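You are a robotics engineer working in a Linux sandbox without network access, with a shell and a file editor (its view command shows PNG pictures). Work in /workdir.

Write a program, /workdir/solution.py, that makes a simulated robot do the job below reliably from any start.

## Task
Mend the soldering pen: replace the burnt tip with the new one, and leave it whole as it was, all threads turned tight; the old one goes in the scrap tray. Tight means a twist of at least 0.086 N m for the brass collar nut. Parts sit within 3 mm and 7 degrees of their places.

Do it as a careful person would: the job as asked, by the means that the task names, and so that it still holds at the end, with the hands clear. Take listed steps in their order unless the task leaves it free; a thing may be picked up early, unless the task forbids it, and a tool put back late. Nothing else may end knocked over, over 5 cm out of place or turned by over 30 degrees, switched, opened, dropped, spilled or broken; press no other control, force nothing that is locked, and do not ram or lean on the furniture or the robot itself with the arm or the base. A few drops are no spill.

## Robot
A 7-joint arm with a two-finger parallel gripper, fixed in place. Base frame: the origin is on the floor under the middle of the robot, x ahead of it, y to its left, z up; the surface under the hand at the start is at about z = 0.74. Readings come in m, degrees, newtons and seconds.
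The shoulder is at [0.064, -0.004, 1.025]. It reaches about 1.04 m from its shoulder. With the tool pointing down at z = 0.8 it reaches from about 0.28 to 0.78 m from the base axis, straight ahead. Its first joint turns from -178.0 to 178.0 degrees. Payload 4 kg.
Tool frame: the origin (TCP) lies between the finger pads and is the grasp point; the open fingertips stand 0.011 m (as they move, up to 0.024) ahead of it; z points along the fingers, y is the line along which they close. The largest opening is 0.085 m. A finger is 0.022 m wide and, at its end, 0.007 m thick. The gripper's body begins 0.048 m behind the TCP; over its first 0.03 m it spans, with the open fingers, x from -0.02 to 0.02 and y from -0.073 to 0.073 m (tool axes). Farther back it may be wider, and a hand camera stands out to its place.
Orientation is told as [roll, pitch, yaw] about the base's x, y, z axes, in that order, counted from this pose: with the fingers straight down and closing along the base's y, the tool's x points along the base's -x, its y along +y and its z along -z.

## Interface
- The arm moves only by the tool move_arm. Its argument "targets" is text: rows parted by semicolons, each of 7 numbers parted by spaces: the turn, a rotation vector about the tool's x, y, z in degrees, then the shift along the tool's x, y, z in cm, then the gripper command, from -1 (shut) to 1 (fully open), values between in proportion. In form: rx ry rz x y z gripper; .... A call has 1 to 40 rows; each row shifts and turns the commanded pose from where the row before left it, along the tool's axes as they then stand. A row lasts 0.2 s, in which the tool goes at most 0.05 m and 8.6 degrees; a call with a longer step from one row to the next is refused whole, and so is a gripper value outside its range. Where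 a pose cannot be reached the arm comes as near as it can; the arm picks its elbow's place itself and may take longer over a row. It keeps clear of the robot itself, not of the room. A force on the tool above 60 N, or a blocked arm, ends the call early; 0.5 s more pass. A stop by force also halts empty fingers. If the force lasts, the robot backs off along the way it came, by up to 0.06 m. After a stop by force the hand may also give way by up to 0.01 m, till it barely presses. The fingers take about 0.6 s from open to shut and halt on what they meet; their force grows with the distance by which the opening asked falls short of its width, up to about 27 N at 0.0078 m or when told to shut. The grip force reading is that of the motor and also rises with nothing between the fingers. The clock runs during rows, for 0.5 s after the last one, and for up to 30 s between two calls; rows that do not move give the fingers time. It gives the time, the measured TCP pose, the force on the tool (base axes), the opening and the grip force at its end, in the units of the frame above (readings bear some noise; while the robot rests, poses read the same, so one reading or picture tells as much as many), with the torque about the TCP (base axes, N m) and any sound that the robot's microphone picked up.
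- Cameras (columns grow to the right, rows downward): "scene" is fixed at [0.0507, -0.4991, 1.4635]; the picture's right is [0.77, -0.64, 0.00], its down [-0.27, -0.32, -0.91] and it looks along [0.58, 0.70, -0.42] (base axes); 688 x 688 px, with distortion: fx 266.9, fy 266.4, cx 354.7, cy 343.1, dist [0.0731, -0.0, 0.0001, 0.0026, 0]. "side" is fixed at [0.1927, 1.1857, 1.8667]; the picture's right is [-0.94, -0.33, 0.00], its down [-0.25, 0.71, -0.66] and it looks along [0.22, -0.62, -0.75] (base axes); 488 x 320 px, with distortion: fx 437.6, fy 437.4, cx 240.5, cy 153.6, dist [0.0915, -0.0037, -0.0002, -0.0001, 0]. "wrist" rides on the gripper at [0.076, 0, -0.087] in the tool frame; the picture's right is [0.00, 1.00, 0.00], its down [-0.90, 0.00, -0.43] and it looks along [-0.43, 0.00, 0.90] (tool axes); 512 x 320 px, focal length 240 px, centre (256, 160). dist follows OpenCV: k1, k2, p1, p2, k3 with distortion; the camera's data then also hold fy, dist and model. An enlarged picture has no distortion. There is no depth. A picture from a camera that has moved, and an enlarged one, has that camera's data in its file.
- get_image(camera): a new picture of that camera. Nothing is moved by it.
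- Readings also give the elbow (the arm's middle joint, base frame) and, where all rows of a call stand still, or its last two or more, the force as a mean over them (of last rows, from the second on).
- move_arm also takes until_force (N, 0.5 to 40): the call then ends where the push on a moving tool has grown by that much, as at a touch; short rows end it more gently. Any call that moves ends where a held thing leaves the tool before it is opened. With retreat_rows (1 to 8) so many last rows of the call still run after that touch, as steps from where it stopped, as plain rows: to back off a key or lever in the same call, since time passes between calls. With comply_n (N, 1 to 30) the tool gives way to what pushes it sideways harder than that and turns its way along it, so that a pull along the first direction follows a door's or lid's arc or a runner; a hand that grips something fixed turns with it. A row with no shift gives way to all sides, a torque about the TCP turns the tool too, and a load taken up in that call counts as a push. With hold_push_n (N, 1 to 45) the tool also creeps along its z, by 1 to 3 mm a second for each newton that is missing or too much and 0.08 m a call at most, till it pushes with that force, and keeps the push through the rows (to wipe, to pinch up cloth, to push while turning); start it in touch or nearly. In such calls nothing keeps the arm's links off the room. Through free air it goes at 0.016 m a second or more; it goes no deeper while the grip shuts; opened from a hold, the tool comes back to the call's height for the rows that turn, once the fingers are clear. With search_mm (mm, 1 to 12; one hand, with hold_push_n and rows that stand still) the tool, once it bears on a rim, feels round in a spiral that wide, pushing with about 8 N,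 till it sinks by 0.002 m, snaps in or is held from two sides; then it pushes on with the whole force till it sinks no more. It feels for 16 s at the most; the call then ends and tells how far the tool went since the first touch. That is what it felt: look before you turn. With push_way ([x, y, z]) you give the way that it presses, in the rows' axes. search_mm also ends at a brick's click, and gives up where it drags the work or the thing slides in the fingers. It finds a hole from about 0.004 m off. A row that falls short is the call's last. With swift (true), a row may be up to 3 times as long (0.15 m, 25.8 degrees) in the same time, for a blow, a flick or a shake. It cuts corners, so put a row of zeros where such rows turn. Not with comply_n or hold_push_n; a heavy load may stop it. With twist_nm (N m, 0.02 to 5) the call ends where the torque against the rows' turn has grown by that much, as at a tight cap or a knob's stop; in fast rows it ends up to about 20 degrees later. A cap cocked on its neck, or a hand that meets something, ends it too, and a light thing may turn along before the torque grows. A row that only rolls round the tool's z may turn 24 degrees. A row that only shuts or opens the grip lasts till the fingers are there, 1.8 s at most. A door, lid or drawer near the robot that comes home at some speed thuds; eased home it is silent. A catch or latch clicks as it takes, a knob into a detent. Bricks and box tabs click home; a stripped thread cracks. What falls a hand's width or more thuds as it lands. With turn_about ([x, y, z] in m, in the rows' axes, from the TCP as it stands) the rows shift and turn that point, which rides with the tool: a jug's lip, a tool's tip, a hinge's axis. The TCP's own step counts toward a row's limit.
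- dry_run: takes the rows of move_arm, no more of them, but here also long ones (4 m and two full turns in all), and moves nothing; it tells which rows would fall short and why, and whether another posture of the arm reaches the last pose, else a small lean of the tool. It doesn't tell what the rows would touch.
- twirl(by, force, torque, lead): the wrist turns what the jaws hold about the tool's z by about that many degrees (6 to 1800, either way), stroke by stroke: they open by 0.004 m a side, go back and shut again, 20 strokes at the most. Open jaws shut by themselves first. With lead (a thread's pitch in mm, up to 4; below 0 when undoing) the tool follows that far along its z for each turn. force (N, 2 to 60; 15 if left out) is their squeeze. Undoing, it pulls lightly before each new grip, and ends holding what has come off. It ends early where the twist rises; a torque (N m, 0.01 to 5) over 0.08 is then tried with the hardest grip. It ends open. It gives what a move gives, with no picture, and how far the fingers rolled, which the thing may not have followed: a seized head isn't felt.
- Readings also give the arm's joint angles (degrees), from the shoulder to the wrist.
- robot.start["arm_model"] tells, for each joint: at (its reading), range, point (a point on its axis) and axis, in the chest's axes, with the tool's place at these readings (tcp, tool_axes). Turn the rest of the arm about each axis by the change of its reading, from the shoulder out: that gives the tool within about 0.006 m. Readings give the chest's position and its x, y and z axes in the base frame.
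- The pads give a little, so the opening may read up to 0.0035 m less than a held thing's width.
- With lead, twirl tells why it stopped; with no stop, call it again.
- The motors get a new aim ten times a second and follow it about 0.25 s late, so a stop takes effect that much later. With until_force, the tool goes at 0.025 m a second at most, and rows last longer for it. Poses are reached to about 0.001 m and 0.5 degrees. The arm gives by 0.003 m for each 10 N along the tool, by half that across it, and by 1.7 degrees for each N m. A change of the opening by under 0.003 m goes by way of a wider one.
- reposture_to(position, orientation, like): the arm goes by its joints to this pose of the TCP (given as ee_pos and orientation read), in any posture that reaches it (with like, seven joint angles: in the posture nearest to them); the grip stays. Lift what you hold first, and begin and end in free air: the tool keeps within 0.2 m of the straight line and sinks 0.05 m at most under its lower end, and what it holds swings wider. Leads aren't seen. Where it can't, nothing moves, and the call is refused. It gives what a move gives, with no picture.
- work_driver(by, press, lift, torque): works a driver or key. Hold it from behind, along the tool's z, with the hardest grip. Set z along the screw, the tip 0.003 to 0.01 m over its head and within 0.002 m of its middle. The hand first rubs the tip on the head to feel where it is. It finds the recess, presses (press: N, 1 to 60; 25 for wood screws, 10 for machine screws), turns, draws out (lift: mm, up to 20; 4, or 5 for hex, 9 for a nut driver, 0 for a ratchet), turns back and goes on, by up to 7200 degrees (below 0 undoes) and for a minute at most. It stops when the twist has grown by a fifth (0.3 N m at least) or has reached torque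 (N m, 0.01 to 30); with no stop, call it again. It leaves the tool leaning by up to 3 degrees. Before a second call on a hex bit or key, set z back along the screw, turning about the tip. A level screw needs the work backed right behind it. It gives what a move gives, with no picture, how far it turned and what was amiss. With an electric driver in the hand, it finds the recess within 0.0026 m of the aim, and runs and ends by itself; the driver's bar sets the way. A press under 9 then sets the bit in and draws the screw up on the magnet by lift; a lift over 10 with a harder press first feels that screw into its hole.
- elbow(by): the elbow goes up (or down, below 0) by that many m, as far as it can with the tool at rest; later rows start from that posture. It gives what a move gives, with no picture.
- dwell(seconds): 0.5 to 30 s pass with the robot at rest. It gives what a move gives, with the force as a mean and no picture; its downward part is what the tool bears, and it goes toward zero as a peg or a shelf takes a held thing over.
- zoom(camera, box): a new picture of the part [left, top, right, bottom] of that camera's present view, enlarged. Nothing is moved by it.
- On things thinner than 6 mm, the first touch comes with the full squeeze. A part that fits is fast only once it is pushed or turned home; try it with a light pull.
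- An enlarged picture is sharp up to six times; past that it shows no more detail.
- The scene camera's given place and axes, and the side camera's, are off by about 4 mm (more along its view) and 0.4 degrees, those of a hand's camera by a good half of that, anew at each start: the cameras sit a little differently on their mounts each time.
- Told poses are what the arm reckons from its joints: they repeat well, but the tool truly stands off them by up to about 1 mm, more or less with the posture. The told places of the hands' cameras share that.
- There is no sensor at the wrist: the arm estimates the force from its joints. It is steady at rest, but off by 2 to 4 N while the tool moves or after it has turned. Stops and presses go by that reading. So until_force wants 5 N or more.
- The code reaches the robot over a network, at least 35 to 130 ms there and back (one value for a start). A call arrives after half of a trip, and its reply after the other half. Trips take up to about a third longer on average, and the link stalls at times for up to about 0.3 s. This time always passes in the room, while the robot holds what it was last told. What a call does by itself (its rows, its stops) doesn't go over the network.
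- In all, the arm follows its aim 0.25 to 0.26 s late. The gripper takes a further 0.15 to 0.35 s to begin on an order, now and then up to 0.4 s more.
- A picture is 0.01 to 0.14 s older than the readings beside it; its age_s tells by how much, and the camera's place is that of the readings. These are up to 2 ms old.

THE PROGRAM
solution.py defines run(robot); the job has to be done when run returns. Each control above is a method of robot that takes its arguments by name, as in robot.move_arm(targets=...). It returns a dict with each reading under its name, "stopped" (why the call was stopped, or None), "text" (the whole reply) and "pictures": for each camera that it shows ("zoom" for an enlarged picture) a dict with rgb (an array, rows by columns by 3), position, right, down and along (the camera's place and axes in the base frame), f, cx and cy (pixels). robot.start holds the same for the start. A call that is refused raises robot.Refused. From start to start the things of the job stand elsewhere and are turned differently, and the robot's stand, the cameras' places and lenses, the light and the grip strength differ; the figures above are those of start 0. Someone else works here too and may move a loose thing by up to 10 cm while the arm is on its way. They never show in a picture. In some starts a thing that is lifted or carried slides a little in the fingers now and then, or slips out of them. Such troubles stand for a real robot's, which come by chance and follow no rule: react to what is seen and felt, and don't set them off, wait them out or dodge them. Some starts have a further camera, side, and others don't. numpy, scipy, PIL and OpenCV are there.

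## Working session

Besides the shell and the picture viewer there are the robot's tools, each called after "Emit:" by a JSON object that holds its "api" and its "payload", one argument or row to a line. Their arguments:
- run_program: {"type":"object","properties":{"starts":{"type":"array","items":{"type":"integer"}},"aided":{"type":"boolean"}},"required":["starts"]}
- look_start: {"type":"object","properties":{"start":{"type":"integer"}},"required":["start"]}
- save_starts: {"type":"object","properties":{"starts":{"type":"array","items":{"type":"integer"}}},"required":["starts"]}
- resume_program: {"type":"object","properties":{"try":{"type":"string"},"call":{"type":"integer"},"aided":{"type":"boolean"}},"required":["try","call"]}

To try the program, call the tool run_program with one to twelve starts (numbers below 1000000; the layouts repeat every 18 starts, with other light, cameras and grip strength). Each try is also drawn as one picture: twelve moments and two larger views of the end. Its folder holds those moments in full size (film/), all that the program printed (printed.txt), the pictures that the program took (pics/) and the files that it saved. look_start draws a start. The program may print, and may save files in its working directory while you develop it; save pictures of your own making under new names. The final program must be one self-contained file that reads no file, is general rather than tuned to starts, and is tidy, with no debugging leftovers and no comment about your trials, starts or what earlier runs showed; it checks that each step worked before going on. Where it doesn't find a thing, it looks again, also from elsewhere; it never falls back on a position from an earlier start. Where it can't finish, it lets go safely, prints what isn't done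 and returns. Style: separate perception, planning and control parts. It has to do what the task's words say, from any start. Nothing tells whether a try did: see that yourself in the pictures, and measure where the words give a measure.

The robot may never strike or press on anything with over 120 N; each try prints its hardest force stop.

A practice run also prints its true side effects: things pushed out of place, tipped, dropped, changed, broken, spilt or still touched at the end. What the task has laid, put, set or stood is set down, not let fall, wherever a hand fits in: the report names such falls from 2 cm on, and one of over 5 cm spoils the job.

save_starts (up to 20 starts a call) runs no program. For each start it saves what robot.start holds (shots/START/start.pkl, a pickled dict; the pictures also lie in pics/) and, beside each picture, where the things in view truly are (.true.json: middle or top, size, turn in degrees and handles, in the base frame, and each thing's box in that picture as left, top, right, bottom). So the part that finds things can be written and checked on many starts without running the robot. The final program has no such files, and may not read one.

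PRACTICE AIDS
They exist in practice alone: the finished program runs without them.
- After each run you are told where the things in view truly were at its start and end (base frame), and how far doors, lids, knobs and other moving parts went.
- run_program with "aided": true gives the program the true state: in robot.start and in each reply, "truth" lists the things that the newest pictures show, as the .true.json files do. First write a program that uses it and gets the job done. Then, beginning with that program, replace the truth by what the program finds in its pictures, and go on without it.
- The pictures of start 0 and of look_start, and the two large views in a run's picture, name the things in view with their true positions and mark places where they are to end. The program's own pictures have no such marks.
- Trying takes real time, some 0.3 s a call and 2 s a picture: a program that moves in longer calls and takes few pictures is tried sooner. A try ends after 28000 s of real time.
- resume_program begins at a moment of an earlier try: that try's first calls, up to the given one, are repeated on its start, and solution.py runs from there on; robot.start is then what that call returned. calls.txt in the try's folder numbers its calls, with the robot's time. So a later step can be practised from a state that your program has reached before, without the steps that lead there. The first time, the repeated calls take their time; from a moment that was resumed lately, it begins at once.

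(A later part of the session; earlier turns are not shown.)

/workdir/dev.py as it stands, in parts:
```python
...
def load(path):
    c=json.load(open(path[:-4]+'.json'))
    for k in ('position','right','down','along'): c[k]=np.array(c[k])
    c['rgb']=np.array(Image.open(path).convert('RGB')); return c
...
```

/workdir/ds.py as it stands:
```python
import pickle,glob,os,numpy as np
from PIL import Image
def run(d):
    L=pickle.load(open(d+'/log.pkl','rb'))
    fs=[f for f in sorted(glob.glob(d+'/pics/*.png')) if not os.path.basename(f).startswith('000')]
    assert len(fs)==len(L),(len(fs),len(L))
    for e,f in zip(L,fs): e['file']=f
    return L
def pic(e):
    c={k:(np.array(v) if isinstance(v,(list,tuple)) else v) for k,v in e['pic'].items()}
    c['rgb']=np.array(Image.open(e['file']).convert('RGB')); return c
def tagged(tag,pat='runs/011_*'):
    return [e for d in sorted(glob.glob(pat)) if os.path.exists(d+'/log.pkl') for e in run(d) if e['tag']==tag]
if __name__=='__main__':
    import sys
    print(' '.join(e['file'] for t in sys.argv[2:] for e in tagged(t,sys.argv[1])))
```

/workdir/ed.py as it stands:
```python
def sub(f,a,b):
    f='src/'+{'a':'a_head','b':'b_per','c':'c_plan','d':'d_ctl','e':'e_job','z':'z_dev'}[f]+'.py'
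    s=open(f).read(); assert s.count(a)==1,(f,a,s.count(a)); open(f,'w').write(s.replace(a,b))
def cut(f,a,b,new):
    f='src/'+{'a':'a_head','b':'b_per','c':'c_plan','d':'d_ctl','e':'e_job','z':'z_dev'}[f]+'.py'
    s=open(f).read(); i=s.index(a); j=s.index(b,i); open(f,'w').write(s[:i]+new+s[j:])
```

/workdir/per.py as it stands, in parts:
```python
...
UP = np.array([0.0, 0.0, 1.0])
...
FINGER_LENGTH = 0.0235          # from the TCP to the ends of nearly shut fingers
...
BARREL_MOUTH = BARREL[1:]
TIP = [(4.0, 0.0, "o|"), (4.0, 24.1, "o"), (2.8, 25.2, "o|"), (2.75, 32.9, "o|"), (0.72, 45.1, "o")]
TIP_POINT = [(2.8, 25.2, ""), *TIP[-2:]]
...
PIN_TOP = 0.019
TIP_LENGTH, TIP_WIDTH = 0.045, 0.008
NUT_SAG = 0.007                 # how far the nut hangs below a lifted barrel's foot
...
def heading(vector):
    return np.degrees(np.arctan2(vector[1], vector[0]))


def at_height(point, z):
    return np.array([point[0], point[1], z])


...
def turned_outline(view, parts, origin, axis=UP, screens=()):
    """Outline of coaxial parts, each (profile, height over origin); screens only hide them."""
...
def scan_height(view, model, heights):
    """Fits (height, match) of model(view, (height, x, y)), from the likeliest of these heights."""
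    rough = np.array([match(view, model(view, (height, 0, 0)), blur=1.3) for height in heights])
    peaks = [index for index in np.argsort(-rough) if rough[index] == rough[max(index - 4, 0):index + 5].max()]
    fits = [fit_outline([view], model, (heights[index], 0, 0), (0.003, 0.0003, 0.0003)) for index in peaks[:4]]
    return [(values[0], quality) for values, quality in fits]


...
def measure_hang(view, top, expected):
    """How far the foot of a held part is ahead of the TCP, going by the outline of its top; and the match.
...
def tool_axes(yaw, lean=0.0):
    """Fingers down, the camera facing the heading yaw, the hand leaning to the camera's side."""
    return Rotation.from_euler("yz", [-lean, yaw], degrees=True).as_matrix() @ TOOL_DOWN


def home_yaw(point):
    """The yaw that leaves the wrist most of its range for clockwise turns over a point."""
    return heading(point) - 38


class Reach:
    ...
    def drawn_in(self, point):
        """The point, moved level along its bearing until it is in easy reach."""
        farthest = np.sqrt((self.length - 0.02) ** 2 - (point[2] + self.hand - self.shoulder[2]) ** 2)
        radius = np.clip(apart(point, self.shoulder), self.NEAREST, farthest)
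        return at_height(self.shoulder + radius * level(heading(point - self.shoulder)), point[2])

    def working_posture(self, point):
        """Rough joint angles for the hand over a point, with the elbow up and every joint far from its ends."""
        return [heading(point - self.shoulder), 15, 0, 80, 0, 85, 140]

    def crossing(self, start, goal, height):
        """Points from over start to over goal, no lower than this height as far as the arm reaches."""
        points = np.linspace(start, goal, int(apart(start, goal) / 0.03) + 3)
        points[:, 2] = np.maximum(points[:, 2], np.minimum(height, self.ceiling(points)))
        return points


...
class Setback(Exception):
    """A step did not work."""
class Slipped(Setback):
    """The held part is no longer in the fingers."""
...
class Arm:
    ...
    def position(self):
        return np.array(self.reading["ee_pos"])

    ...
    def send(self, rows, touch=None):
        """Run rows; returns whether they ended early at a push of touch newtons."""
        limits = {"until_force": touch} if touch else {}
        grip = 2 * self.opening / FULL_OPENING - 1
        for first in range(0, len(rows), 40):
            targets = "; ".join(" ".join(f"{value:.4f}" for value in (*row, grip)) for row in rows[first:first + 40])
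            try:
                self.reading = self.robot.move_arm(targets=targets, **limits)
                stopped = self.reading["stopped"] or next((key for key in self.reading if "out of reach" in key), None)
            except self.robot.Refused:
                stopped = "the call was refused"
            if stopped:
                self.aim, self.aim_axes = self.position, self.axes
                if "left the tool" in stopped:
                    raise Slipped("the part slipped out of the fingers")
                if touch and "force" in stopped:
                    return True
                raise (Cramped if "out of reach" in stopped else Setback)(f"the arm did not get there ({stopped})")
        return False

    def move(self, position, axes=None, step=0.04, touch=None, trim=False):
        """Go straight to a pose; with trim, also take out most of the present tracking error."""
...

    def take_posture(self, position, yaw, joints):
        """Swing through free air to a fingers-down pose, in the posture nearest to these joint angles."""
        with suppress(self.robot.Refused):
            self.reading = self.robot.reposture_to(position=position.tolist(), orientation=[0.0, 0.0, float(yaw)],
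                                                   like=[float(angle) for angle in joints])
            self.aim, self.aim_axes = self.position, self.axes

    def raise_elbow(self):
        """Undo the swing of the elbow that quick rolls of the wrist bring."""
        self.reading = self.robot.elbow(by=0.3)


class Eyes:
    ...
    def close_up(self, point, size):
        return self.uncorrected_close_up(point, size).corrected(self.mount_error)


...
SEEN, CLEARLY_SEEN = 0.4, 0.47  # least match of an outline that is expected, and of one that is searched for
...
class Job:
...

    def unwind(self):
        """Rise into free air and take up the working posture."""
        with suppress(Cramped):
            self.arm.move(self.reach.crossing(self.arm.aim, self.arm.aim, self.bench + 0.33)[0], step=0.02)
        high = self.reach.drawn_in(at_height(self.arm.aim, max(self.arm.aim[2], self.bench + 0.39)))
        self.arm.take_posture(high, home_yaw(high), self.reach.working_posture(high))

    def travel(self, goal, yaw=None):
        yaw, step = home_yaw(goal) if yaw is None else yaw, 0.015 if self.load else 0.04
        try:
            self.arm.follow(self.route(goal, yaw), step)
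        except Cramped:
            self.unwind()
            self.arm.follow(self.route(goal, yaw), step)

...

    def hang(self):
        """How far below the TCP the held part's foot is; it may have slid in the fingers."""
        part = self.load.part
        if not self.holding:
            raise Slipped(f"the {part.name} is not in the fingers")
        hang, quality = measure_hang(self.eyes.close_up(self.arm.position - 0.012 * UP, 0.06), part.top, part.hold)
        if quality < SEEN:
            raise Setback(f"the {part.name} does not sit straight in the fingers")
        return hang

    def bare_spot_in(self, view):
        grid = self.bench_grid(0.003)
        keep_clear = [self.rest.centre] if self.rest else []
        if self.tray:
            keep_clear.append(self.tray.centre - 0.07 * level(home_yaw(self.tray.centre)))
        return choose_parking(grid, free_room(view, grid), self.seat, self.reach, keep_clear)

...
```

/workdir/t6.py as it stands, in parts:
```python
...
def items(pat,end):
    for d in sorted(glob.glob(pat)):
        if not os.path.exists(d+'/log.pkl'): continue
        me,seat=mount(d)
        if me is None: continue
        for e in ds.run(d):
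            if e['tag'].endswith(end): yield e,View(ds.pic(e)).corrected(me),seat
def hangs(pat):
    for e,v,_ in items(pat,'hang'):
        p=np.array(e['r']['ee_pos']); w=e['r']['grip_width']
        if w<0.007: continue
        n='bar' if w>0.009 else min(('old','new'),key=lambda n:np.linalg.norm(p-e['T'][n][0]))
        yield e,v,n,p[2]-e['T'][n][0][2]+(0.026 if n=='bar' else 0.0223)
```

```bash
cd /workdir && cat src/b_per.py; cat src/z_dev.py; cat build.sh ed.py lg.sh
```

```text
# ----------------------------------------------------------------------------
# Perception
# ----------------------------------------------------------------------------

Outline = namedtuple("Outline", "pixels normals visible")
Board = namedtuple("Board", "centre angle score")
MOUNT_SPREAD = (0.003, 0.003, 0.006, 0.003, 0.003, 0.003)   # m and rad, in the camera's axes


class View:
    """A picture of the hand camera, with the camera's and the tool's pose."""

    def __init__(self, picture):
        self.rgb = np.asarray(picture["rgb"], np.float32)
        self.tone = cv2.GaussianBlur(np.sqrt(self.rgb + 8), (0, 0), 1.0)
        self.eye = np.array(picture["position"], float)
        axes = np.transpose([picture[name] for name in ("right", "down", "along")])
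        self.axes = Rotation.from_matrix(axes).as_matrix()
        self.focal = picture["f"]
        self.centre = np.array([picture["cx"], picture["cy"]]) - 0.5
        self.tool_axes = self.axes @ CAMERA_AXES.T
        self.tcp = self.eye - self.tool_axes @ CAMERA_PLACE
        self.gradients = {}

    def corrected(self, mount_error):
        """This view with the camera shifted (3 values) and turned (3, rad) in its own axes."""
        view = copy.copy(self)
        view.eye = self.eye + self.axes @ mount_error[:3]
        view.axes = self.axes @ Rotation.from_rotvec(mount_error[3:6]).as_matrix()
        return view

    def project(self, points):
        local = (np.asarray(points) - self.eye) @ self.axes
        return self.centre + self.focal * local[..., :2] / np.maximum(local[..., 2:], 1e-3)

    def outline(self, points, tangents, visible=True):
        pixels = self.project(points)
        along = unit(self.project(points + 1e-4 * tangents) - pixels)
        inside = ((pixels > 3) & (pixels < np.array(self.rgb.shape[1::-1]) - 4)).all(1)
        return Outline(pixels, along[:, ::-1] * [-1, 1], inside & visible)

    def edge_strength(self, pixels, normals, blur):
        """How clearly (0 to 1) an edge runs across each normal."""
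        if blur not in self.gradients:
            tone = cv2.GaussianBlur(self.tone, (0, 0), blur)
            self.gradients[blur] = [cv2.Sobel(tone, -1, *way, scale=1 / 8) for way in ((1, 0), (0, 1))]
        gx, gy = (sample(gradient, pixels) for gradient in self.gradients[blur])
        nx, ny = normals[:, :1], normals[:, 1:]
        across = np.linalg.norm(gx * nx + gy * ny, axis=-1)
        along = np.linalg.norm(gx * ny - gy * nx, axis=-1)
        return np.tanh(np.maximum(across - 1.5 * along, 0) / 0.25)

    def edge_offsets(self, pixels, normals, reach):
        """Distance along each normal to the best edge within reach, and its weight."""
        steps = np.arange(-reach - 1, reach + 1.1, 0.5)
        line = sample(self.tone, pixels[:, None] + steps[:, None] * normals[:, None], cv2.BORDER_REPLICATE)
        slope = np.linalg.norm(line[:, 2:] - line[:, :-2], axis=-1)
        before, peak, after, steps = slope[:, :-2], slope[:, 1:-1], slope[:, 2:], steps[2:-2]
        merit = ((peak >= before) & (peak > after)) * np.sqrt(peak) * np.exp(-0.5 * (steps / reach) ** 2)
        best = np.arange(len(merit)), merit.argmax(1)
        before, peak, after = before[best], peak[best], after[best]
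        refinement = np.clip((before - after) / np.minimum(before - 2 * peak + after, -1e-6), -1, 1)
        return steps[best[1]] + refinement / 4, (merit[best] > 0) * ramp(peak, 0.08, 0.4)


def sample(image, pixels, border=cv2.BORDER_CONSTANT):
    grid = pixels.reshape(len(pixels), -1, 2).astype(np.float32)
    values = cv2.remap(image, grid, None, cv2.INTER_LINEAR, borderMode=border)
    return values.reshape(*pixels.shape[:-1], *image.shape[2:])


def ramp(value, zero, one):
    return np.clip((value - zero) / (one - zero), 0, 1)


def profile_edges(profile, eye):
    """Edge points and tangents of a turned part about z, seen from eye = (x, 0, z)."""
    points, tangents = [], []
    for (radius, height, edges), above in zip(profile, profile[1:] + [None]):
        if "o" in edges:
            angle = np.linspace(0, 2 * np.pi, int(8 * radius) + 10, endpoint=False)
            points.append(np.c_[radius * np.cos(angle), radius * np.sin(angle), height + 0 * angle])
            tangents.append(np.c_[-np.sin(angle), np.cos(angle), 0 * angle])
        if "|" in edges:
            taper = (above[0] - radius) / (above[1] - height)
            cos = np.clip((radius + taper * (eye[2] - height)) / eye[0], -0.99, 0.99)
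            share = np.linspace(0.08, 0.92, int((above[1] - height) / 1.6) + 2)[:, None]
            for sin in np.sqrt(1 - cos ** 2) * np.array([-1, 1]):
                low, high = (np.array([r * cos, r * sin, z]) for r, z in ((radius, height), above[:2]))
                points.append(low + share * (high - low))
                tangents.append(unit(high - low) + 0 * share)
    return np.vstack(points), np.vstack(tangents)


def turned_outline(view, parts, origin, axis=UP, screens=()):
    """Outline of coaxial parts, each (profile, height over origin); screens only hide them."""
    height = (view.eye - origin) @ axis
    front = view.eye - origin - height * axis
    frame = np.array([unit(front), np.cross(axis, unit(front)), axis])
    eye = 1000 * np.array([np.linalg.norm(front), 0, height])
    edges = [profile_edges(profile, eye - 1000 * lift * UP) for profile, lift in parts]
    points = np.vstack([edge[0] + 1000 * lift * UP for edge, (_, lift) in zip(edges, parts)])
    tangents = np.vstack([edge[1] for edge in edges])
    sight = points[:, None] + unit(eye - points)[:, None] * np.arange(0.7, 60, 0.7)[:, None]
    off_axis = np.hypot(sight[..., 0], sight[..., 1])
    visible = np.ones(len(points), bool)
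    for profile, lift in (*parts, *screens):
        radii, heights, _ = zip(*profile)
        solid = np.interp(sight[..., 2] - 1000 * lift, heights, radii, left=0, right=0)
        visible &= (off_axis > solid - 0.05).all(1)
    return view.outline(origin + points @ frame / 1000, tangents @ frame, visible)


def pads_outline(view):
    """Outline of the plates behind the finger pads, at the working opening."""
    inner, outer, back, front = 0.0187, 0.0238, -0.0141, 0.0199
    lengthwise = [(y, z, 0, 1) for y in (inner, outer) for z in np.linspace(back, front, 16)[1:-1]]
    crosswise = [(y, z, 1, 0) for z in (back, front) for y in np.linspace(inner, outer, 12)[2:-2]]
    rows = np.array([(0.011, side * y, z, 0, dy, dz) for y, z, dy, dz in lengthwise + crosswise for side in (-1, 1)])
    return view.outline(view.tcp + rows[:, :3] @ view.tool_axes.T, rows[:, 3:] @ view.tool_axes.T)


def match(view, outline, blur=0.5):
    """How well (0 to 1) the picture bears out an outline."""
    pixels, normals, visible = outline
    return view.edge_strength(pixels[visible], normals[visible], blur).mean() if visible.sum() > 20 else 0.0


def best_shift(view, outline, reach):
    """The shift within reach (pixels) that lays an outline on the picture's edges."""
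    pixels, normals, visible = outline
    if not visible.any():
        return np.zeros(2)
    steps = np.arange(-reach, reach + 1, 2.0)
    shifts = np.stack(np.meshgrid(steps, steps), -1).reshape(-1, 2)
    return shifts[view.edge_strength(pixels[visible] + shifts[:, None], normals[visible], 1.3).mean(1).argmax()]


def fit_outline(views, model, guess, spread, search=0):
    """Fit the values of model(view, values) to the edges; returns them and the worst view's match.

    spread is how far each value may plausibly be from its guess; search is the
    reach, in pixels, of a coarse search that comes first.
    """
    guess, spread = np.array(guess, float), np.array(spread, float)
    values = guess.copy()
    for reach in [None] * bool(search) + [5, 4, 3, 2.5, 2.5]:
        rows, errors = [np.eye(len(values))], [(guess - values) / spread]
        for view in views:
            pixels, normals, visible = outline = model(view, values)
            if reach is None:
                offsets, weights = normals @ best_shift(view, outline, search), 1.0
            else:
                offsets, weights = view.edge_offsets(pixels, normals, reach)
                weights = weights / np.hypot(1, 2 * offsets / reach)
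            weights = 0.2 * weights * visible
            slopes = [100 * ((model(view, values + step).pixels - pixels) * normals).sum(1)
                      for step in np.diag(spread / 100)]
            rows.append(weights[:, None] * np.transpose(slopes))
            errors.append(weights * offsets)
        values += spread * np.linalg.lstsq(np.vstack(rows), np.concatenate(errors), rcond=None)[0]
    return values, min(match(view, model(view, values)) for view in views)


def whole_pen(nut_rise=0.0):
    return [(HANDLE, 0.0), (NUT, NUT_FOOT + nut_rise), (BARREL, BARREL_FOOT), (TIP, 0.0)]


def calibrate_on_pads(view):
    """The camera's mounting error from an uncorrected view of the fingers, and the match."""
    def model(view, values):
        return pads_outline(view.corrected(values))

    guesses = [(0, 0, along, 0, 0, 0) for along in np.arange(-0.015, 0.016, 0.003)]
    return max((fit_outline([view], model, guess, MOUNT_SPREAD, search=44) for guess in guesses),
               key=lambda fit: fit[1])


def calibrate_on_pen(pads_view, pen_views, mount_error, seat):
    """A better mounting error and the pen's seat from uncorrected views all round it, and the match."""
    def model(view, values):
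        if view is pads_view:
            return pads_outline(view.corrected(values))
        return turned_outline(view.corrected(values), whole_pen(), values[6:])

    values, quality = fit_outline([pads_view, *pen_views], model, [*mount_error, *seat],
                                  [*MOUNT_SPREAD, 0.01, 0.01, 0.01], search=44)
    return values[:6], values[6:], quality


def locate_upright(view, parts, guess, search, screens=()):
    """Where upright parts stand, at the height of the guess and within search of it; and the match."""
    def model(view, xy):
        return turned_outline(view, parts, at_height(xy, guess[2]), screens=screens)

    reach = search * view.focal / np.linalg.norm(view.eye - guess)
    xy, quality = fit_outline([view], model, guess[:2], [0.02, 0.02], reach)
    return at_height(xy, guess[2]), quality


def flank_pattern(profile, cell):
    """A filter that answers to the flanks of a lying part with no more edges beside them or past its ends."""
    radii, heights, _ = zip(*profile)
    along, across = 1000 * cell * np.mgrid[-93:94, -18:19]
    beyond = abs(across) - np.interp(along + heights[-1] / 2, heights, radii, left=-9, right=-9)
    flanks, beside = np.exp(-0.5 * (beyond / 0.2) ** 2), (beyond > 0.6) + 2.0 * (beyond > 8)
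    return flanks / flanks.sum() - beside / beside.sum()


def locate_lying_tip(view, guess, search):
    """The ground point under the middle of a tip lying within search of the guess, its heading, and the match."""
    def model(view, values):
        return turned_outline(view, [(TIP_SIDE, -TIP_LENGTH / 2)], at_height(values, middle[2]), level(values[2]))

    def best_at(angle):
        grid = ground_grid(middle, search + 0.025, 0.0003, angle)
        edges = view.edge_strength(view.project(grid), view.outline(middle[None], level(angle)).normals, 0.5)
        score = cv2.filter2D(edges, -1, flank_pattern(TIP, 0.0003)) * (apart(grid, middle) < search)
        return score.max(), *grid[np.unravel_index(score.argmax(), score.shape)][:2], angle

    middle = guess + TIP_WIDTH / 2 * UP
    score, *rough = max(map(best_at, range(0, 360, 3)))
    values, quality = fit_outline([view], model, rough, (0.003, 0.003, 3))
    return at_height(values, guess[2]), values[2], (score + quality) / 2


def looks_burnt(view, middle, axis):
    """Whether the tip with this middle and axis is black rather than bright."""
    body = middle + np.linspace(-0.018, 0.012, 16)[:, None] * axis
    return sample(view.rgb, view.project(body)).mean() < 0.39 * np.percentile(view.rgb, 90)


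def scan_height(view, model, heights):
    """Fits (height, match) of model(view, (height, x, y)), from the likeliest of these heights."""
    rough = np.array([match(view, model(view, (height, 0, 0)), blur=1.3) for height in heights])
    peaks = [index for index in np.argsort(-rough) if rough[index] == rough[max(index - 4, 0):index + 5].max()]
    fits = [fit_outline([view], model, (heights[index], 0, 0), (0.003, 0.0003, 0.0003)) for index in peaks[:4]]
    return [(values[0], quality) for values, quality in fits]


def measure_nut_rise(view, seat):
    """How far the nut stands above its tight place, and the match."""
    def model(view, values):
        parts = whole_pen(values[0])
        return turned_outline(view, parts[:2], seat + [*values[1:], 0], screens=parts[2:])

    return max(scan_height(view, model, np.arange(-0.001, 0.012, 0.0005)), key=lambda fit: fit[1])


def measure_hang(view, top, expected):
    """How far the foot of a held part is ahead of the TCP, going by the outline of its top; and the match.

    Reflections on the part's body can look like its top, so of two like fits the upper one counts.
    """
    def model(view, values):
        foot = view.tcp + view.tool_axes @ [*values[1:], values[0]]
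        return turned_outline(view, [(top, 0.0)], foot, -view.tool_axes[:, 2])

    fits = scan_height(view, model, expected + np.arange(-0.008, 0.036, 0.0005))
    return max(fits, key=lambda fit: fit[1] - 8 * fit[0])


class Colours:
    """Soft masks of the materials in a wide view, judged against the white of the bench."""

    def __init__(self, view):
        pixels = view.rgb[::4, ::4].reshape(-1, 3) + 1
        pale = pixels[pixels.min(1) >= min(0.7, np.median(pixels.min(1) / pixels.max(1))) * pixels.max(1)]
        white = np.median(pale[pale.sum(1) >= np.percentile(pale.sum(1), 60)], axis=0)
        relative = cv2.GaussianBlur(view.rgb + 1, (0, 0), 0.7) / white
        light = relative.mean(2)
        green, blue = relative[..., 1] / relative[..., 0], relative[..., 2] / relative[..., 0]
        slope = np.hypot(cv2.Sobel(light, -1, 1, 0), cv2.Sobel(light, -1, 0, 1)) / 8
        self.red = ramp(green, 0.66, 0.56) * ramp(blue, 0.75, 0.62)
        self.yellow = ramp(blue, 0.52, 0.38) * ramp(green, 0.52, 0.62)
        self.wood = ramp(blue, 0.3, 0.4) * ramp(blue, 0.8, 0.68) * ramp(green, 0.58, 0.66)
        self.dark = ramp(light, 0.62, 0.48) * ramp(blue, 0.65, 0.8)
        self.bench = ((abs(blue - 1) < 0.12) & (light > 0.62) & (slope < 0.035)).astype(np.float32)


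def ground_grid(centre, half, cell, angle=0.0):
    """A square grid of points at the height of centre; its first index runs along the heading angle."""
    steps = np.arange(-half, half + cell / 2, cell)
    return centre + steps[:, None, None] * level(angle) + steps[None, :, None] * level(angle + 90)


def pen_likeness(view, grid):
    """For each bench point, how much the view shows a slim yellow handle on a dark clamp there."""
    colours = Colours(view)
    across = np.cross(UP, unit((view.eye - grid) * [1, 1, 0] + 1e-9))

    def mean(mask, offsets):
        return np.mean([sample(mask, view.project(grid + offset)) for offset in offsets], axis=0)

    heights = [z * UP for z in (0.05, 0.06, 0.07, 0.08, 0.09, 0.125)]
    handle = mean(colours.yellow, [z + side * across for z in heights for side in (-0.005, 0.005)])
    beside = mean(colours.yellow, [z + side * across for z in heights for side in (-0.02, 0.02)])
    clamp = mean(colours.dark, [0.028 * level(angle) for angle in range(0, 360, 30)])
    around = mean(colours.dark, [0.07 * level(angle) for angle in range(0, 360, 30)])
    return np.maximum(handle - beside, 0) * np.maximum(clamp - around, 0)


def find_pen(view, near):
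    """The likeliest seat of a pen within 0.6 m of a point, or None."""
    grid = ground_grid(at_height(near, BENCH_HEIGHT), 0.6, 0.004)
    likeness = pen_likeness(view, grid)
    if likeness.max() < 0.15:
        return None
    return grid[np.unravel_index(likeness.argmax(), likeness.shape)] + SEAT_OVER_BENCH * UP


def find_board(view, mask, size, near):
    """The rectangle of this size, at the height of near, that best fills a mask and ends with it."""
    def best_at(centre, half, cell, angle):
        grid = ground_grid(centre, half, cell, angle)
        plan = sample(mask, view.project(grid))
        inner = [2 * round(length / cell / 2 - 0.5) + 1 for length in size[::-1]]
        outer = [count + 2 * round(0.012 / cell) for count in inner]
        within, total = (cv2.boxFilter(plan, -1, tuple(box), normalize=False, borderType=cv2.BORDER_REPLICATE)
                         for box in (inner, outer))
        score = within / np.prod(inner) - 1.5 * (total - within) / (np.prod(outer) - np.prod(inner))
        return Board(grid[np.unravel_index(score.argmax(), score.shape)], angle, score.max())

    rough = max((best_at(near, 0.45, 0.004, angle) for angle in range(0, 180, 6)), key=lambda board: board.score)
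    return max((best_at(rough.centre, 0.14, 0.001, rough.angle + turn) for turn in range(-5, 6)),
               key=lambda board: board.score)


def covers(board, size, points):
    """Whether a board of this size lies under these points."""
    along, across = (abs((points - board.centre) @ level(board.angle + turn)) for turn in (0, 90))
    return (along < size[0] / 2) & (across < size[1] / 2)


def find_tray(view, bench):
    tray = find_board(view, Colours(view).red, TRAY_SIZE, at_height(view.tcp, bench + TRAY_RIM))
    return tray if tray.score > 0.65 else None


def find_rest(view, bench):
    rest = find_board(view, Colours(view).wood, REST_SIZE, at_height(view.tcp, bench + REST_TOP))
    return rest if rest.score > 0.65 else None


def free_room(view, grid):
    """For each point of a bench grid, the distance to the nearest spot that is not bare bench."""
    bare = np.pad(sample(Colours(view).bench, view.project(grid)) > 0.5, 1)
    return cv2.distanceTransform(bare.astype(np.uint8), cv2.DIST_L2, 5)[1:-1, 1:-1] * apart(grid[0, 0], grid[0, 1])


def find_changes(before, after, grid, clear):
    """The few points of a bench grid, among its clear ones, at which two views from one place differ most."""
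    old, new = (sample(view.tone, view.project(grid), cv2.BORDER_REPLICATE) for view in (before, after))
    new *= np.median(before.tone / after.tone, axis=(0, 1))
    change = np.maximum(new - cv2.dilate(old, None), cv2.erode(old, None) - new).max(-1)
    spot = cv2.GaussianBlur(ramp(change, 0.2, 1.0) * clear, (0, 0), 4)
    spot -= cv2.GaussianBlur(spot, (0, 0), 12)
    peaks = (spot == cv2.dilate(spot, np.ones((21, 21)))) & (spot > 0.025)
    return grid[peaks][np.argsort(-spot[peaks])[:8]]


def burnt_tip_in_tray(view, bench):
    """Whether a view from above the tray shows a black thing as large as a tip on its floor."""
    tray = find_tray(view, bench)
    if tray is None:
        return False
    floor = ground_grid(at_height(tray.centre, bench + TRAY_FLOOR), TRAY_SIZE[0] / 2, 0.001, tray.angle)
    black = covers(tray, TRAY_SIZE, floor) & (sample(Colours(view).dark, view.project(floor)) > 0.2)
    return 80 < black.sum() < 600




# ---- development logging ----
import pickle as _pk, traceback as _tb
_LOG=open('log.txt','w'); _PICS=[]
np.set_printoptions(precision=4,suppress=True,linewidth=250)
def _p(*a): print(*a,file=_LOG); _LOG.flush()
def _wrap(n):
    f=globals()[n]
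    def g(*a,**k):
        r=f(*a,**k); _p('   >',n,str(r).replace('np.float64','').replace('np.float32','').replace('array','').replace('\n',' ')[:260]); return r
    globals()[n]=g
for _n in 'calibrate_on_pads calibrate_on_pen locate_upright measure_nut_rise measure_hang find_pen find_board burnt_tip_in_tray find_changes choose_parking choose_swing locate_lying_tip'.split():
    if _n in globals(): _wrap(_n)
def _wrapm(n):
    f=getattr(Job,n)
    def g(s,*a,**k):
        _p('##',n,*[x.name if isinstance(x,Part) else x for x in a if not callable(x) and not isinstance(x,(View,list)) and np.shape(x if isinstance(x,np.ndarray) else 0)!=(3,3)],k or '')
        try:
            r=f(s,*a,**k)
            if n=='cinch_nut': _p('   = twist',r)
            return r
        except Exception as e: _p('!!',n,repr(e)); raise
    setattr(Job,n,g)
for _n,_f in list(vars(Job).items()):
    if callable(_f) and _n not in('__init__','travel','over_pen','surround_nut','grip_nut','hover','attempt','release','on_pen','ground','bench_grid','sightings','look_at','likely_feet'): _wrapm(_n)
_NAMES={'new tip':'new','burnt tip':'old','steel barrel':'bar','brass collar nut':'nut','wooden tip rest':'rest','scrap tray':'tray'}
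class _Spy:
    def __init__(s,rb): s.rb=rb; s.start=rb.start; s.Refused=rb.Refused; s.T={}; s.n=0; s.last=rb.start
    def __getattr__(s,n):
        def g(**k):
            s.n+=1; r=getattr(s.rb,n)(**k); out=''
            for t in r.get('truth',[]):
                m=_NAMES.get(t['name'])
                if m:
                    v=(t['centre'],t['yaw'],t['tilt'])
                    if s.T.get(m)!=v: out+=f' | {m} {v}'
                    s.T[m]=v
            if n in('zoom','get_image'):
                _p(s.n,n,k.get('box',''),out)
                _PICS.append(dict(n=s.n,pic={a:b for a,b in list(r['pictures'].values())[0].items() if a!='rgb'},T=dict(s.T),r={a:s.last[a] for a in('t','ee_pos','orientation','grip_width')},tag='/'.join(f.name for f in _tb.extract_stack() if f.name in vars(Job) and f.name!='attempt')))
            else:
                s.last=r
                ex={a:b for a,b in r.items() if a not in ('t','ee_pos','orientation','ft_force','ft_torque','grip_width','grip_force','joint angles','stopped','text','pictures','truth','elbow','chest position','chest axes','mean force',"joints allow a turn about the tool's z of") and not a.startswith('stopped')}
                _p(s.n,n[:4],r['t'],r['ee_pos'],r['orientation'],'F',r['ft_force'],r['ft_torque'][2],'w',r['grip_width'],r['grip_force'],[round(j) for j in r['joint angles']][2::2],k.get('until_force',''),(r['stopped'] or '')[:60],ex or '',out)
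            return r
        return g
_run=run
def run(robot):
    spy=_Spy(robot)
    try: _run(spy); print('end t',spy.last['t'],'calls',spy.n)
    finally: _pk.dump(_PICS,open('log.pkl','wb')); _LOG.close()
#!/bin/sh
cd /workdir
cat src/a_head.py src/b_per.py src/c_plan.py src/d_ctl.py src/e_job.py > per.py
if [ "$1" = final ]; then cp per.py solution.py; else cat per.py src/z_dev.py $1 > solution.py; fi
python3 -c "import per" && python3 -m py_compile solution.py && wc -l solution.py
def sub(f,a,b):
    f='src/'+{'a':'a_head','b':'b_per','c':'c_plan','d':'d_ctl','e':'e_job','z':'z_dev'}[f]+'.py'
    s=open(f).read(); assert s.count(a)==1,(f,a,s.count(a)); open(f,'w').write(s.replace(a,b))
def cut(f,a,b,new):
    f='src/'+{'a':'a_head','b':'b_per','c':'c_plan','d':'d_ctl','e':'e_job','z':'z_dev'}[f]+'.py'
    s=open(f).read(); i=s.index(a); j=s.index(b,i); open(f,'w').write(s[:i]+new+s[j:])
#!/bin/sh
# lg.sh dir pattern n
grep -n '' $1/log.txt | sed -n "/$2/,\$p" | head -$3 | sed -e 's/F \[[^,]*, [^,]*, \([^]]*\)\] [-0-9.]* /F\1 /' -e 's/np.float64//g' -e 's/array//g' -e 's/stopped in row \([0-9]*\): the \(.\{14\}\)[^|{]*/STOP\1 \2 /' -e 's/  */ /g' | cut -c1-${4:-250}
```

```bash
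cd /workdir && ls runs | tail -40 | tr '\n' ' '; echo; head -30 runs/032_start307/log.txt | cut -c1-300; cat x_mast.py; cat x_map.py; cat cams.py; cat t6.py
```

```text
029_start55 030_start43 030_start44 030_start47 030_start48 030_start49 030_start50 030_start54 030_start55 031_start0 031_start1 031_start10 031_start11 031_start2 031_start3 031_start4 031_start5 031_start6 031_start7 031_start8 031_start9 032_start306 032_start307 032_start308 032_start309 032_start310 032_start311 032_start312 032_start313 032_start314 032_start315 032_start316 032_start317 034_start307 039_start1054 039_start1116 039_start12 039_start1207 039_start28 039_start307 
## measure_pen 
1 move 1.2 [0.0018, 0.3762, 1.1001] [0.0, 0.0, -0.1] F [0.0, -0.1, -0.1] 0.0 w 0.0336 0.0 [0, 0, 81]     | new ([0.308, 0.626, 0.772], -100.0, 0) | bar ([0.45, 0.45, 0.902], -90.0, 0) | nut ([0.45, 0.45, 0.875], -90.0, 0)
## unwind 
2 move 2.0 [0.0018, 0.3762, 1.1001] [0.0, 0.0, -0.1] F [-0.2, 0.1, -0.1] -0.02 w 0.0336 0.0 [0, 0, 81]    
   > find_pen [0.4659 0.4561 0.9   ]
## inspect_pen [0.4659 0.4561 0.9   ] 
## route [0.323  0.3162 1.11  ] 6.391022239510804 
4 move 3.6 [0.0018, 0.3762, 1.1002] [0.0, 0.0, 0.0] F [-0.4, -1.4, 0.3] 0.02 w 0.0336 0.0 [0, 0, 81]  stopped in row 3: the arm was blocked (arm near the robot's  {'stops so far': 1} 
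!! inspect_pen Setback("the arm did not get there (stopped in row 3: the arm was blocked (arm near the robot's body); the commanded pose is now the measured one)")
!! measure_pen Setback("the arm did not get there (stopped in row 3: the arm was blocked (arm near the robot's body); the commanded pose is now the measured one)")
## free_hand 
## measure_pen 
## unwind 
5 move 4.5 [0.0018, 0.3762, 1.1001] [0.0, 0.0, -0.1] F [0.3, -1.3, 0.5] 0.02 w 0.0336 0.1 [0, 0, 81]   {'stops so far': 1} 
   > find_pen [0.4658 0.4562 0.9   ]
## inspect_pen [0.4658 0.4562 0.9   ] 
## route [0.3229 0.3163 1.11  ] 6.403449449556653 
7 move 6.0 [0.0018, 0.3762, 1.1003] [0.0, 0.0, -0.1] F [-0.2, 0.0, 1.0] 0.05 w 0.0336 0.0 [0, 0, 81]  stopped in row 3: the arm was blocked (arm near the robot's  {'stops so far': 2} 
!! inspect_pen Setback("the arm did not get there (stopped in row 3: the arm was blocked (arm near the robot's body); the commanded pose is now the measured one)")
!! measure_pen Setback("the arm did not get there (stopped in row 3: the arm was blocked (arm near the robot's body); the commanded pose is now the measured one)")
## free_hand 
## measure_pen 
## unwind 
8 move 6.9 [0.0018, 0.3762, 1.1001] [0.0, 0.0, -0.1] F [-0.2, -0.2, 1.1] 0.05 w 0.0336 0.0 [0, 0, 81]   {'stops so far': 2} 
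   > find_pen [0.4658 0.4562 0.9   ]
## inspect_pen [0.4658 0.4562 0.9   ] 
## route [0.3229 0.3163 1.11  ] 6.403449449556653 
10 move 8.4 [0.0018, 0.3762, 1.1002] [0.0, 0.0, -0.1] F [0.1, -1.1, 0.7] 0.05 w 0.0336 0.0 [-1, 0, 81]  stopped in row 3: the arm was blocked (arm near the robot's  {'stops so far': 3} 
!! inspect_pen Setback("the arm did not get there (stopped in row 3: the arm was blocked (arm near the robot's body); the commanded pose is now the measured one)")
!! measure_pen Setback("the arm did not get there (stopped in row 3: the arm was blocked (arm near the robot's body); the commanded pose is now the measured one)")

def _run(robot):
    job=Job(robot); arm=job.arm
    def show(tag,f):
        try: r=f(); print(tag,r.get('ee_pos'),r.get('joint angles'),r.get('stopped'),[l for l in r['text'].split('\n') if 'row' in l or 'reach' in l][:3])
        except robot.Refused as e: print(tag,'REFUSED',e)
    rb=robot.rb
    show('repo',lambda:rb.reposture_to(position=[0.002,0.376,1.13],orientation=[0,0,52.],like=[98,15,0,80,0,85,140]))
    for row in('0 0 0 -1 0 0 1','0 0 0 -3 0 0 1','0 0 0 1 0 0 1','0 0 0 0 1 0 1','0 0 0 0 -1 0 1','0 0 0 0 0 -1 1','0 0 0 -32 -6 -1 1'):
        show('dry '+row,lambda:rb.dry_run(targets=row))
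    show('small',lambda:rb.move_arm(targets='0 0 0 -0.3 0 0 1'))
    show('mid',lambda:rb.move_arm(targets='0 0 0 -2.5 -0.5 0 1'))
    show('big',lambda:rb.move_arm(targets='0 0 0 -4.9 0 0 1;0 0 0 -4.9 0 0 1'))
    show('repo2',lambda:rb.reposture_to(position=[0.323,0.316,1.13],orientation=[0,0,6.],like=[50,15,0,80,0,85,140]))
    show('elbow',lambda:rb.elbow(by=-0.02))
    show('mid',lambda:rb.move_arm(targets='0 0 0 -2.5 -0.5 0 1'))

def _run(robot):
    import re
    job=Job(robot); arm=job.arm; rb=robot.rb
    p=np.array([0.42,0.12,1.1]); arm.take_posture(p,0,job.reach.working_posture(p))
    print('cam',rb.start['pictures']['scene']['position'],'start',rb.start['ee_pos'],'now',arm.position)
    a0,x0=arm.aim,arm.aim_axes
    for x in np.arange(0.5,0.19,-0.05):
        out=[]
        for y in np.arange(0.3,0.66,0.05):
            arm.aim,arm.aim_axes=a0,x0; q=np.array([x,y,0.8]); top=min(1.15,job.reach.ceiling(q)); ax=tool_axes(home_yaw(q))
            rows=[r for g,a in((at_height(a0,0.8),x0),(q,ax),(at_height(q,top),ax)) for r in arm.rows_to(g,a,9,999)]
            t=rb.dry_run(targets='; '.join(' '.join(f'{v:.4f}' for v in(*r,0)) for r in rows))['text']
            m=re.search(r'row (\d): ([^;]*); short by (\S+) m',t)
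            out.append(f'{top:.2f} ' if not m else ('XXXX' if m[1]!='3' else f'{top-float(m[3]):.2f}')+('B' if 'body' in m[2] else 'r'))
        print(f'x{x:.2f}',*out)
import json,glob,numpy as np,re
S={}
for f in glob.glob('runs/*/pics/000_scene.json')+glob.glob('shots/*/pics/000_scene.json'):
    n=int(re.search(r'(?:start|shots/)(\d+)',f)[1]); S[n]=np.array(json.load(open(f))['position'])
if __name__=='__main__':
  for l in range(18):
    D={}
    for n,p in S.items():
        if n%18==l: D.setdefault(tuple(p.round(2).tolist()) if p[1]>0 else 'neg',[]).append(n)
    print(l,'neg',len(D.pop('neg',[])),dict(sorted(D.items())))
import sys,re,glob,pickle,os
from per import *
import ds
def mount(d):
    t=open(d+'/log.txt').read()
    m=re.findall(r'calibrate_on_pen \(\(\[(.*?)\]\), \(\[(.*?)\]',t)
    if not m: return None,None
    return [np.array([float(x) for x in g.split(',')]) for g in m[-1]]
def items(pat,end):
    for d in sorted(glob.glob(pat)):
        if not os.path.exists(d+'/log.pkl'): continue
        me,seat=mount(d)
        if me is None: continue
        for e in ds.run(d):
            if e['tag'].endswith(end): yield e,View(ds.pic(e)).corrected(me),seat
def hangs(pat):
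    for e,v,_ in items(pat,'hang'):
        p=np.array(e['r']['ee_pos']); w=e['r']['grip_width']
        if w<0.007: continue
        n='bar' if w>0.009 else min(('old','new'),key=lambda n:np.linalg.norm(p-e['T'][n][0]))
        yield e,v,n,p[2]-e['T'][n][0][2]+(0.026 if n=='bar' else 0.0223)
```

```bash
cd /workdir && cat > t20.py <<'E'
from t6 import *
import collections
R=[]
for d in sorted(glob.glob('runs/0[123]*')):
    if not os.path.exists(d+'/log.pkl'): continue
    try: L=pickle.load(open(d+'/log.pkl','rb'))
    except Exception: continue
    for e in L:
        if not isinstance(e,dict) or not e.get('tag','').endswith('hang') or 'old' not in e['T']: continue
        p=np.array(e['r']['ee_pos']); w=e['r']['grip_width']
        n='bar' if w>0.009 else min(('old','new'),key=lambda n:np.linalg.norm(p-e['T'][n][0]))
        h=p[2]-e['T'][n][0][2]+(0.026 if n=='bar' else 0.0223)
        R.append((n=='bar',round(w*1e4),round(h*1e3),d[5:]))
D=collections.defaultdict(list)
for b,w,h,d in R: D[b,w].append(h)
for k in sorted(D): print(k,len(D[k]),sorted(set(D[k])))
print([r for r in R if r[1]<75])
E
python3 t20.py
```

```text
(False, 27) 1 [63]
(False, 56) 15 [48, 49, 50, 52]
(False, 64) 1 [64]
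(False, 74) 6 [25, 26]
(False, 75) 29 [24, 25, 26, 27]
(False, 76) 187 [25, 26, 27, 28, 29]
(False, 77) 63 [24, 25, 26, 27, 28]
(False, 78) 13 [26, 27, 28]
(False, 79) 54 [25, 26, 27]
(False, 80) 245 [24, 25, 26, 27, 28, 38, 39, 45]
(False, 81) 64 [24, 25, 26, 27, 28]
(False, 82) 10 [26, 27]
(True, 102) 9 [39, 40]
(True, 103) 98 [37, 38, 39, 40, 41, 49, 54, 65, 66]
(True, 104) 225 [36, 37, 38, 39, 40, 41, 44, 45, 46, 62, 63]
(True, 105) 110 [36, 37, 38, 39, 40, 42, 44, 45, 63, 66, 68]
(True, 106) 7 [38, 39]
(True, 107) 14 [37, 38, 39, 40, 41]
(True, 108) 135 [37, 38, 39, 40]
(True, 109) 37 [38, 39, 40]
(True, 110) 1 [39]
(True, 111) 35 [38, 39, 40, 41, 56]
(True, 112) 119 [36, 37, 38, 39, 40, 41]
(True, 113) 28 [38, 39, 40]
[(False, 56, 52, '012_start1'), (False, 64, 64, '020_start43'), (False, 27, 63, '022_start45'), (False, 74, 25, '023_start101'), (False, 74, 25, '023_start101'), (False, 74, 26, '023_start101'), (False, 74, 26, '023_start101'), (False, 74, 26, '023_start101'), (False, 74, 26, '023_start101'), (False, 56, 50, '032_start316'), (False, 56, 50, '032_start316'), (False, 56, 49, '032_start316'), (False, 56, 49, '032_start316'), (False, 56, 49, '032_start316'), (False, 56, 48, '032_start316'), (False, 56, 49, '032_start316'), (False, 56, 49, '032_start316'), (False, 56, 49, '032_start316'), (False, 56, 48, '032_start316'), (False, 56, 49, '032_start316'), (False, 56, 50, '032_start316'), (False, 56, 49, '032_start316'), (False, 56, 48, '032_start316')]
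```

```bash
cd /workdir && cat > t21.py <<'E'
from t6 import *
for pat in ('runs/032_start316','runs/020_start43','runs/022_start45'):
  for e,v,_ in items(pat,'hang'):
    p=np.array(e['r']['ee_pos']); w=e['r']['grip_width']
    if w>0.007: continue
    n=min(('old','new'),key=lambda n:np.linalg.norm(p-e['T'][n][0]))
    print(pat,e['n'],n,w,round(p[2]-e['T'][n][0][2]+0.0223,4),e['T'][n][2],np.round(measure_hang(v,TIP_POINT,0.0265),4),np.round(measure_hang(v,TIP_POINT,0.054),4),np.round(measure_hang(v,TIP,0.054),4))
    if e['n'] in(184,): cv2.imwrite('/tmp/a.png',v.rgb[...,::-1])
E
python3 t21.py
```

```text
runs/032_start316 184 new 0.0056 0.0501 0 [0.0205 0.4752] [0.0482 0.6218] [0.048  0.5924]
runs/032_start316 187 new 0.0056 0.0505 0 [0.0212 0.5106] [0.0482 0.5744] [0.0481 0.5602]
runs/032_start316 192 new 0.0056 0.0493 2 [0.0224 0.4872] [0.047  0.5738] [0.0471 0.4762]
runs/032_start316 197 new 0.0056 0.0488 2 [0.0199 0.4211] [0.047  0.5774] [0.0471 0.4772]
runs/032_start316 202 new 0.0056 0.0488 1 [0.0205 0.4595] [0.047  0.6257] [0.0471 0.4976]
runs/032_start316 207 new 0.0056 0.0485 2 [0.022  0.4936] [0.047  0.6663] [0.047  0.5188]
runs/032_start316 212 new 0.0056 0.0486 2 [0.0205 0.4765] [0.0469 0.6426] [0.047  0.4737]
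runs/032_start316 217 new 0.0056 0.0486 2 [0.0205 0.477 ] [0.0468 0.5996] [0.047  0.4724]
runs/032_start316 222 new 0.0056 0.0486 1 [0.0204 0.4339] [0.0469 0.6058] [0.0471 0.4911]
runs/032_start316 227 new 0.0056 0.0485 3 [0.0205 0.4615] [0.0468 0.6185] [0.0469 0.4619]
runs/032_start316 231 new 0.0056 0.0488 5 [0.0206 0.4564] [0.046  0.5781] [0.0471 0.4026]
runs/032_start316 234 new 0.0056 0.0495 5 [0.0203 0.3876] [0.046  0.5681] [0.0472 0.4592]
runs/032_start316 239 new 0.0056 0.0488 5 [0.0212 0.4781] [0.0581 0.5995] [0.0472 0.3919]
runs/032_start316 242 new 0.0056 0.0481 5 [0.0222 0.3821] [0.0584 0.599 ] [0.0473 0.4422]
runs/020_start43 114 old 0.0064 0.0641 1 [0.0177 0.3582] [0.0631 0.6332] [0.0628 0.5326]
runs/022_start45 171 new 0.0027 0.0626 1 [0.0478 0.3867] [0.0478 0.3867] [0.065  0.5109][ WARN:0@0.572] global loadsave.cpp:1063 imwrite_ Unsupported depth image for selected encoder is fallbacked to CV_8U.
```

```bash
cd /workdir && cat > e1.py <<'E'
from ed import sub, cut
sub('c','''    def working_posture(self, point):''','''    def toward_front(self, point):
        """The point drawn in, then swung farther and farther round the shoulder until it is straight ahead."""
        offset = self.drawn_in(point) - self.shoulder
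        for share in (0, 0.25, 0.5, 1):
            yield self.shoulder + Rotation.from_euler("z", -share * heading(offset), degrees=True).apply(offset)

    def working_posture(self, point):''')
sub('d','''                raise (Cramped if "out of reach" in stopped else Setback)(f"the arm did not get there ({stopped})")''',
'''                cramped = "out of reach" in stopped or "robot's body" in stopped
                raise (Cramped if cramped else Setback)(f"the arm did not get there ({stopped})")''')
cut('d','    def take_posture(','    def raise_elbow','''    def take_posture(self, position, yaw, joints):
        """Swing to a fingers-down pose, in the posture nearest to these joint angles; returns whether it can."""
        try:
            self.reading = self.robot.reposture_to(position=position.tolist(), orientation=[0.0, 0.0, float(yaw)],
                                                   like=[float(angle) for angle in joints])
        except self.robot.Refused:
            return False
        self.aim, self.aim_axes = self.position, self.axes
        return True

''')
cut('e','    def unwind(self)','    def travel','''    def unwind(self, point):
        """Rise into free air and take up the working posture high over a point, or wherever there is room for it."""
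        with suppress(Cramped):
            self.arm.move(self.reach.crossing(self.arm.aim, self.arm.aim, self.bench + 0.33)[0], step=0.02)
        for high in self.reach.toward_front(at_height(point, max(self.arm.aim[2], self.bench + 0.39))):
            if self.arm.take_posture(high, home_yaw(high), self.reach.working_posture(high)):
                return

''')
sub('e','''            self.unwind()
''','''            self.unwind(goal)
''')
sub('e','''        self.unwind()
        guess''','''        self.unwind(self.arm.aim)
        guess''')
cut('e','    def hang(self)','    def bare_spot_in','''    def hang(self):
        """How far below the TCP the held part's foot is; it may have slid, a tip even until it hangs by its neck."""
        part = self.load.part
        if not self.holding:
            raise Slipped(f"the {part.name} is not in the fingers")
        expected = part.hold if self.arm.width > part.width - 0.0012 else FINGER_LENGTH + TIP_NECK
        hang, quality = measure_hang(self.eyes.close_up(self.arm.position - 0.012 * UP, 0.06), part.top, expected)
        if quality < SEEN:
            raise Setback(f"the {part.name} does not sit straight in the fingers")
        return hang

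''')
sub('a','TIP_LENGTH, TIP_WIDTH = 0.045, 0.008','TIP_LENGTH, TIP_WIDTH, TIP_NECK = 0.045, 0.008, 0.030')
E
python3 e1.py && ./build.sh && cat > t22.py <<'E'
from t6 import *
import per
for pat in ('runs/0[23]*',):
  for e,v,n,h in hangs(pat):
    if n!='bar' and h>0.031 or n=='bar' and h>0.043:
        top=BARREL_MOUTH if n=='bar' else TIP_POINT; ex=0.0385 if n=='bar' else 0.0265
        def model(view, values):
            foot = view.tcp + view.tool_axes @ [*values[1:], values[0]]
            return turned_outline(view, [(top, 0.0)], foot, -view.tool_axes[:, 2])
        fits = scan_height(v, model, ex + np.arange(-0.008, 0.036, 0.0005))
        print(e.get('dir',''),e['n'],n,round(h,4),np.round(measure_hang(v,top,ex),3),[tuple(np.round(f,3).tolist()) for f in fits])
E
python3 t22.py; python3 cams.py
```

```text
1400 solution.py
 203 bar 0.0452 [0.045 0.908] [(0.045, 0.908), (0.054, 0.348), (0.037, 0.238), (0.06, 0.258)]
 205 bar 0.0452 [0.045 0.9  ] [(0.045, 0.9), (0.054, 0.342), (0.057, 0.325), (0.051, 0.284)]
 210 bar 0.0448 [0.045 0.901] [(0.045, 0.901), (0.054, 0.338), (0.051, 0.308), (0.065, 0.261)]
 210 bar 0.0628 [0.061 0.76 ] [(0.061, 0.76), (0.073, 0.301), (0.07, 0.235), (0.051, 0.188)]
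 212 bar 0.0629 [0.061 0.769] [(0.061, 0.769), (0.073, 0.293), (0.069, 0.217), (0.051, 0.18)]
 217 bar 0.0621 [0.061 0.761] [(0.061, 0.761), (0.072, 0.303), (0.069, 0.224), (0.051, 0.147)]
 147 old 0.0392 [0.038 0.667] [(0.038, 0.667), (0.019, 0.154), (0.058, 0.219), (0.055, 0.184)]
 149 old 0.0392 [0.038 0.664] [(0.038, 0.664), (0.02, 0.158), (0.052, 0.22), (0.057, 0.189)]
 154 old 0.0385 [0.038 0.666] [(0.038, 0.666), (0.019, 0.287), (0.05, 0.237), (0.03, 0.185)]
 118 bar 0.0451 [0.045 0.869] [(0.045, 0.869), (0.054, 0.32), (0.064, 0.242), (0.036, 0.24)]
 120 bar 0.0449 [0.045 0.874] [(0.045, 0.874), (0.054, 0.319), (0.064, 0.253), (0.06, 0.283)]
 125 bar 0.0436 [0.044 0.723] [(0.044, 0.723), (0.053, 0.405), (0.038, 0.295), (0.064, 0.262)]
 121 bar 0.0684 [0.069 0.927] [(0.069, 0.927), (0.039, 0.229), (0.044, 0.217), (0.058, 0.144)]
 123 bar 0.0684 [0.069 0.922] [(0.069, 0.922), (0.039, 0.217), (0.058, 0.133), (0.05, 0.094)]
 128 bar 0.0681 [0.069 0.732] [(0.069, 0.732), (0.044, 0.253), (0.04, 0.243), (0.053, 0.196)]
 122 bar 0.0442 [0.045 0.937] [(0.045, 0.937), (0.055, 0.325), (0.066, 0.278), (0.06, 0.276)]
 124 bar 0.0443 [0.045 0.916] [(0.045, 0.916), (0.055, 0.32), (0.057, 0.303), (0.061, 0.281)]
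 129 bar 0.0443 [0.045 0.69 ] [(0.045, 0.69), (0.055, 0.345), (0.057, 0.327), (0.039, 0.309)]
 248 new 0.0448 [0.019 0.36 ] [(0.052, 0.441), (0.061, 0.45), (0.055, 0.435), (0.019, 0.36)]
 126 bar 0.0461 [0.045 0.878] [(0.045, 0.878), (0.055, 0.328), (0.036, 0.264), (0.039, 0.279)]
 128 bar 0.0453 [0.045 0.9  ] [(0.045, 0.9), (0.055, 0.362), (0.036, 0.274), (0.039, 0.26)]
 133 bar 0.0453 [0.045 0.728] [(0.045, 0.728), (0.055, 0.36), (0.058, 0.361), (0.039, 0.286)]
0 neg 11 {(0.05, 0.5, 1.3): [1206], (0.05, 0.5, 1.46): [1314], (0.05, 0.65, 1.3): [1080, 1278, 1026, 1098], (0.05, 0.65, 1.46): [1008], (0.22, 0.5, 1.46): [18, 1044], (0.22, 0.65, 1.3): [1332, 1062], (0.22, 0.65, 1.46): [36, 1296], (0.4, 0.65, 1.46): [1116]}
1 neg 15 {(0.05, 0.5, 1.3): [1207, 1081], (0.05, 0.5, 1.46): [1027], (0.05, 0.65, 1.3): [55, 1351], (0.05, 0.65, 1.46): [19], (0.22, 0.5, 1.46): [307], (0.22, 0.65, 1.46): [37, 1063, 1315]}
2 neg 2 {(0.05, 0.5, 1.3): [20], (0.4, 0.65, 1.46): [2]}
3 neg 3 {(0.4, 0.65, 1.3): [21]}
4 neg 3 {}
5 neg 2 {(0.05, 0.65, 1.3): [5], (0.22, 0.65, 1.46): [311]}
6 neg 7 {(0.05, 0.65, 1.3): [78]}
7 neg 5 {(0.05, 0.65, 1.3): [25]}
8 neg 17 {(0.05, 0.65, 1.3): [314, 1286, 1340, 1322], (0.22, 0.5, 1.46): [1016], (0.22, 0.65, 1.3): [1178, 1160], (0.22, 0.65, 1.46): [1070]}
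9 neg 8 {(0.05, 0.5, 1.3): [27], (0.05, 0.65, 1.3): [1053], (0.22, 0.5, 1.46): [1161, 1017, 1143], (0.22, 0.65, 1.46): [45], (0.4, 0.65, 1.46): [1071]}
10 neg 9 {(0.05, 0.65, 1.3): [1036], (0.05, 0.65, 1.46): [100], (0.22, 0.5, 1.46): [1180], (0.22, 0.65, 1.3): [1054], (0.4, 0.5, 1.46): [28], (0.4, 0.65, 1.46): [10, 1018]}
11 neg 4 {(0.05, 0.5, 1.46): [11, 317]}
12 neg 2 {(0.22, 0.5, 1.46): [48], (0.4, 0.65, 1.3): [12, 210]}
13 neg 5 {}
14 neg 2 {(0.22, 0.65, 1.46): [104]}
15 neg 2 {(0.05, 0.5, 1.3): [15]}
16 neg 2 {(0.4, 0.5, 1.46): [16]}
17 neg 4 {}
```

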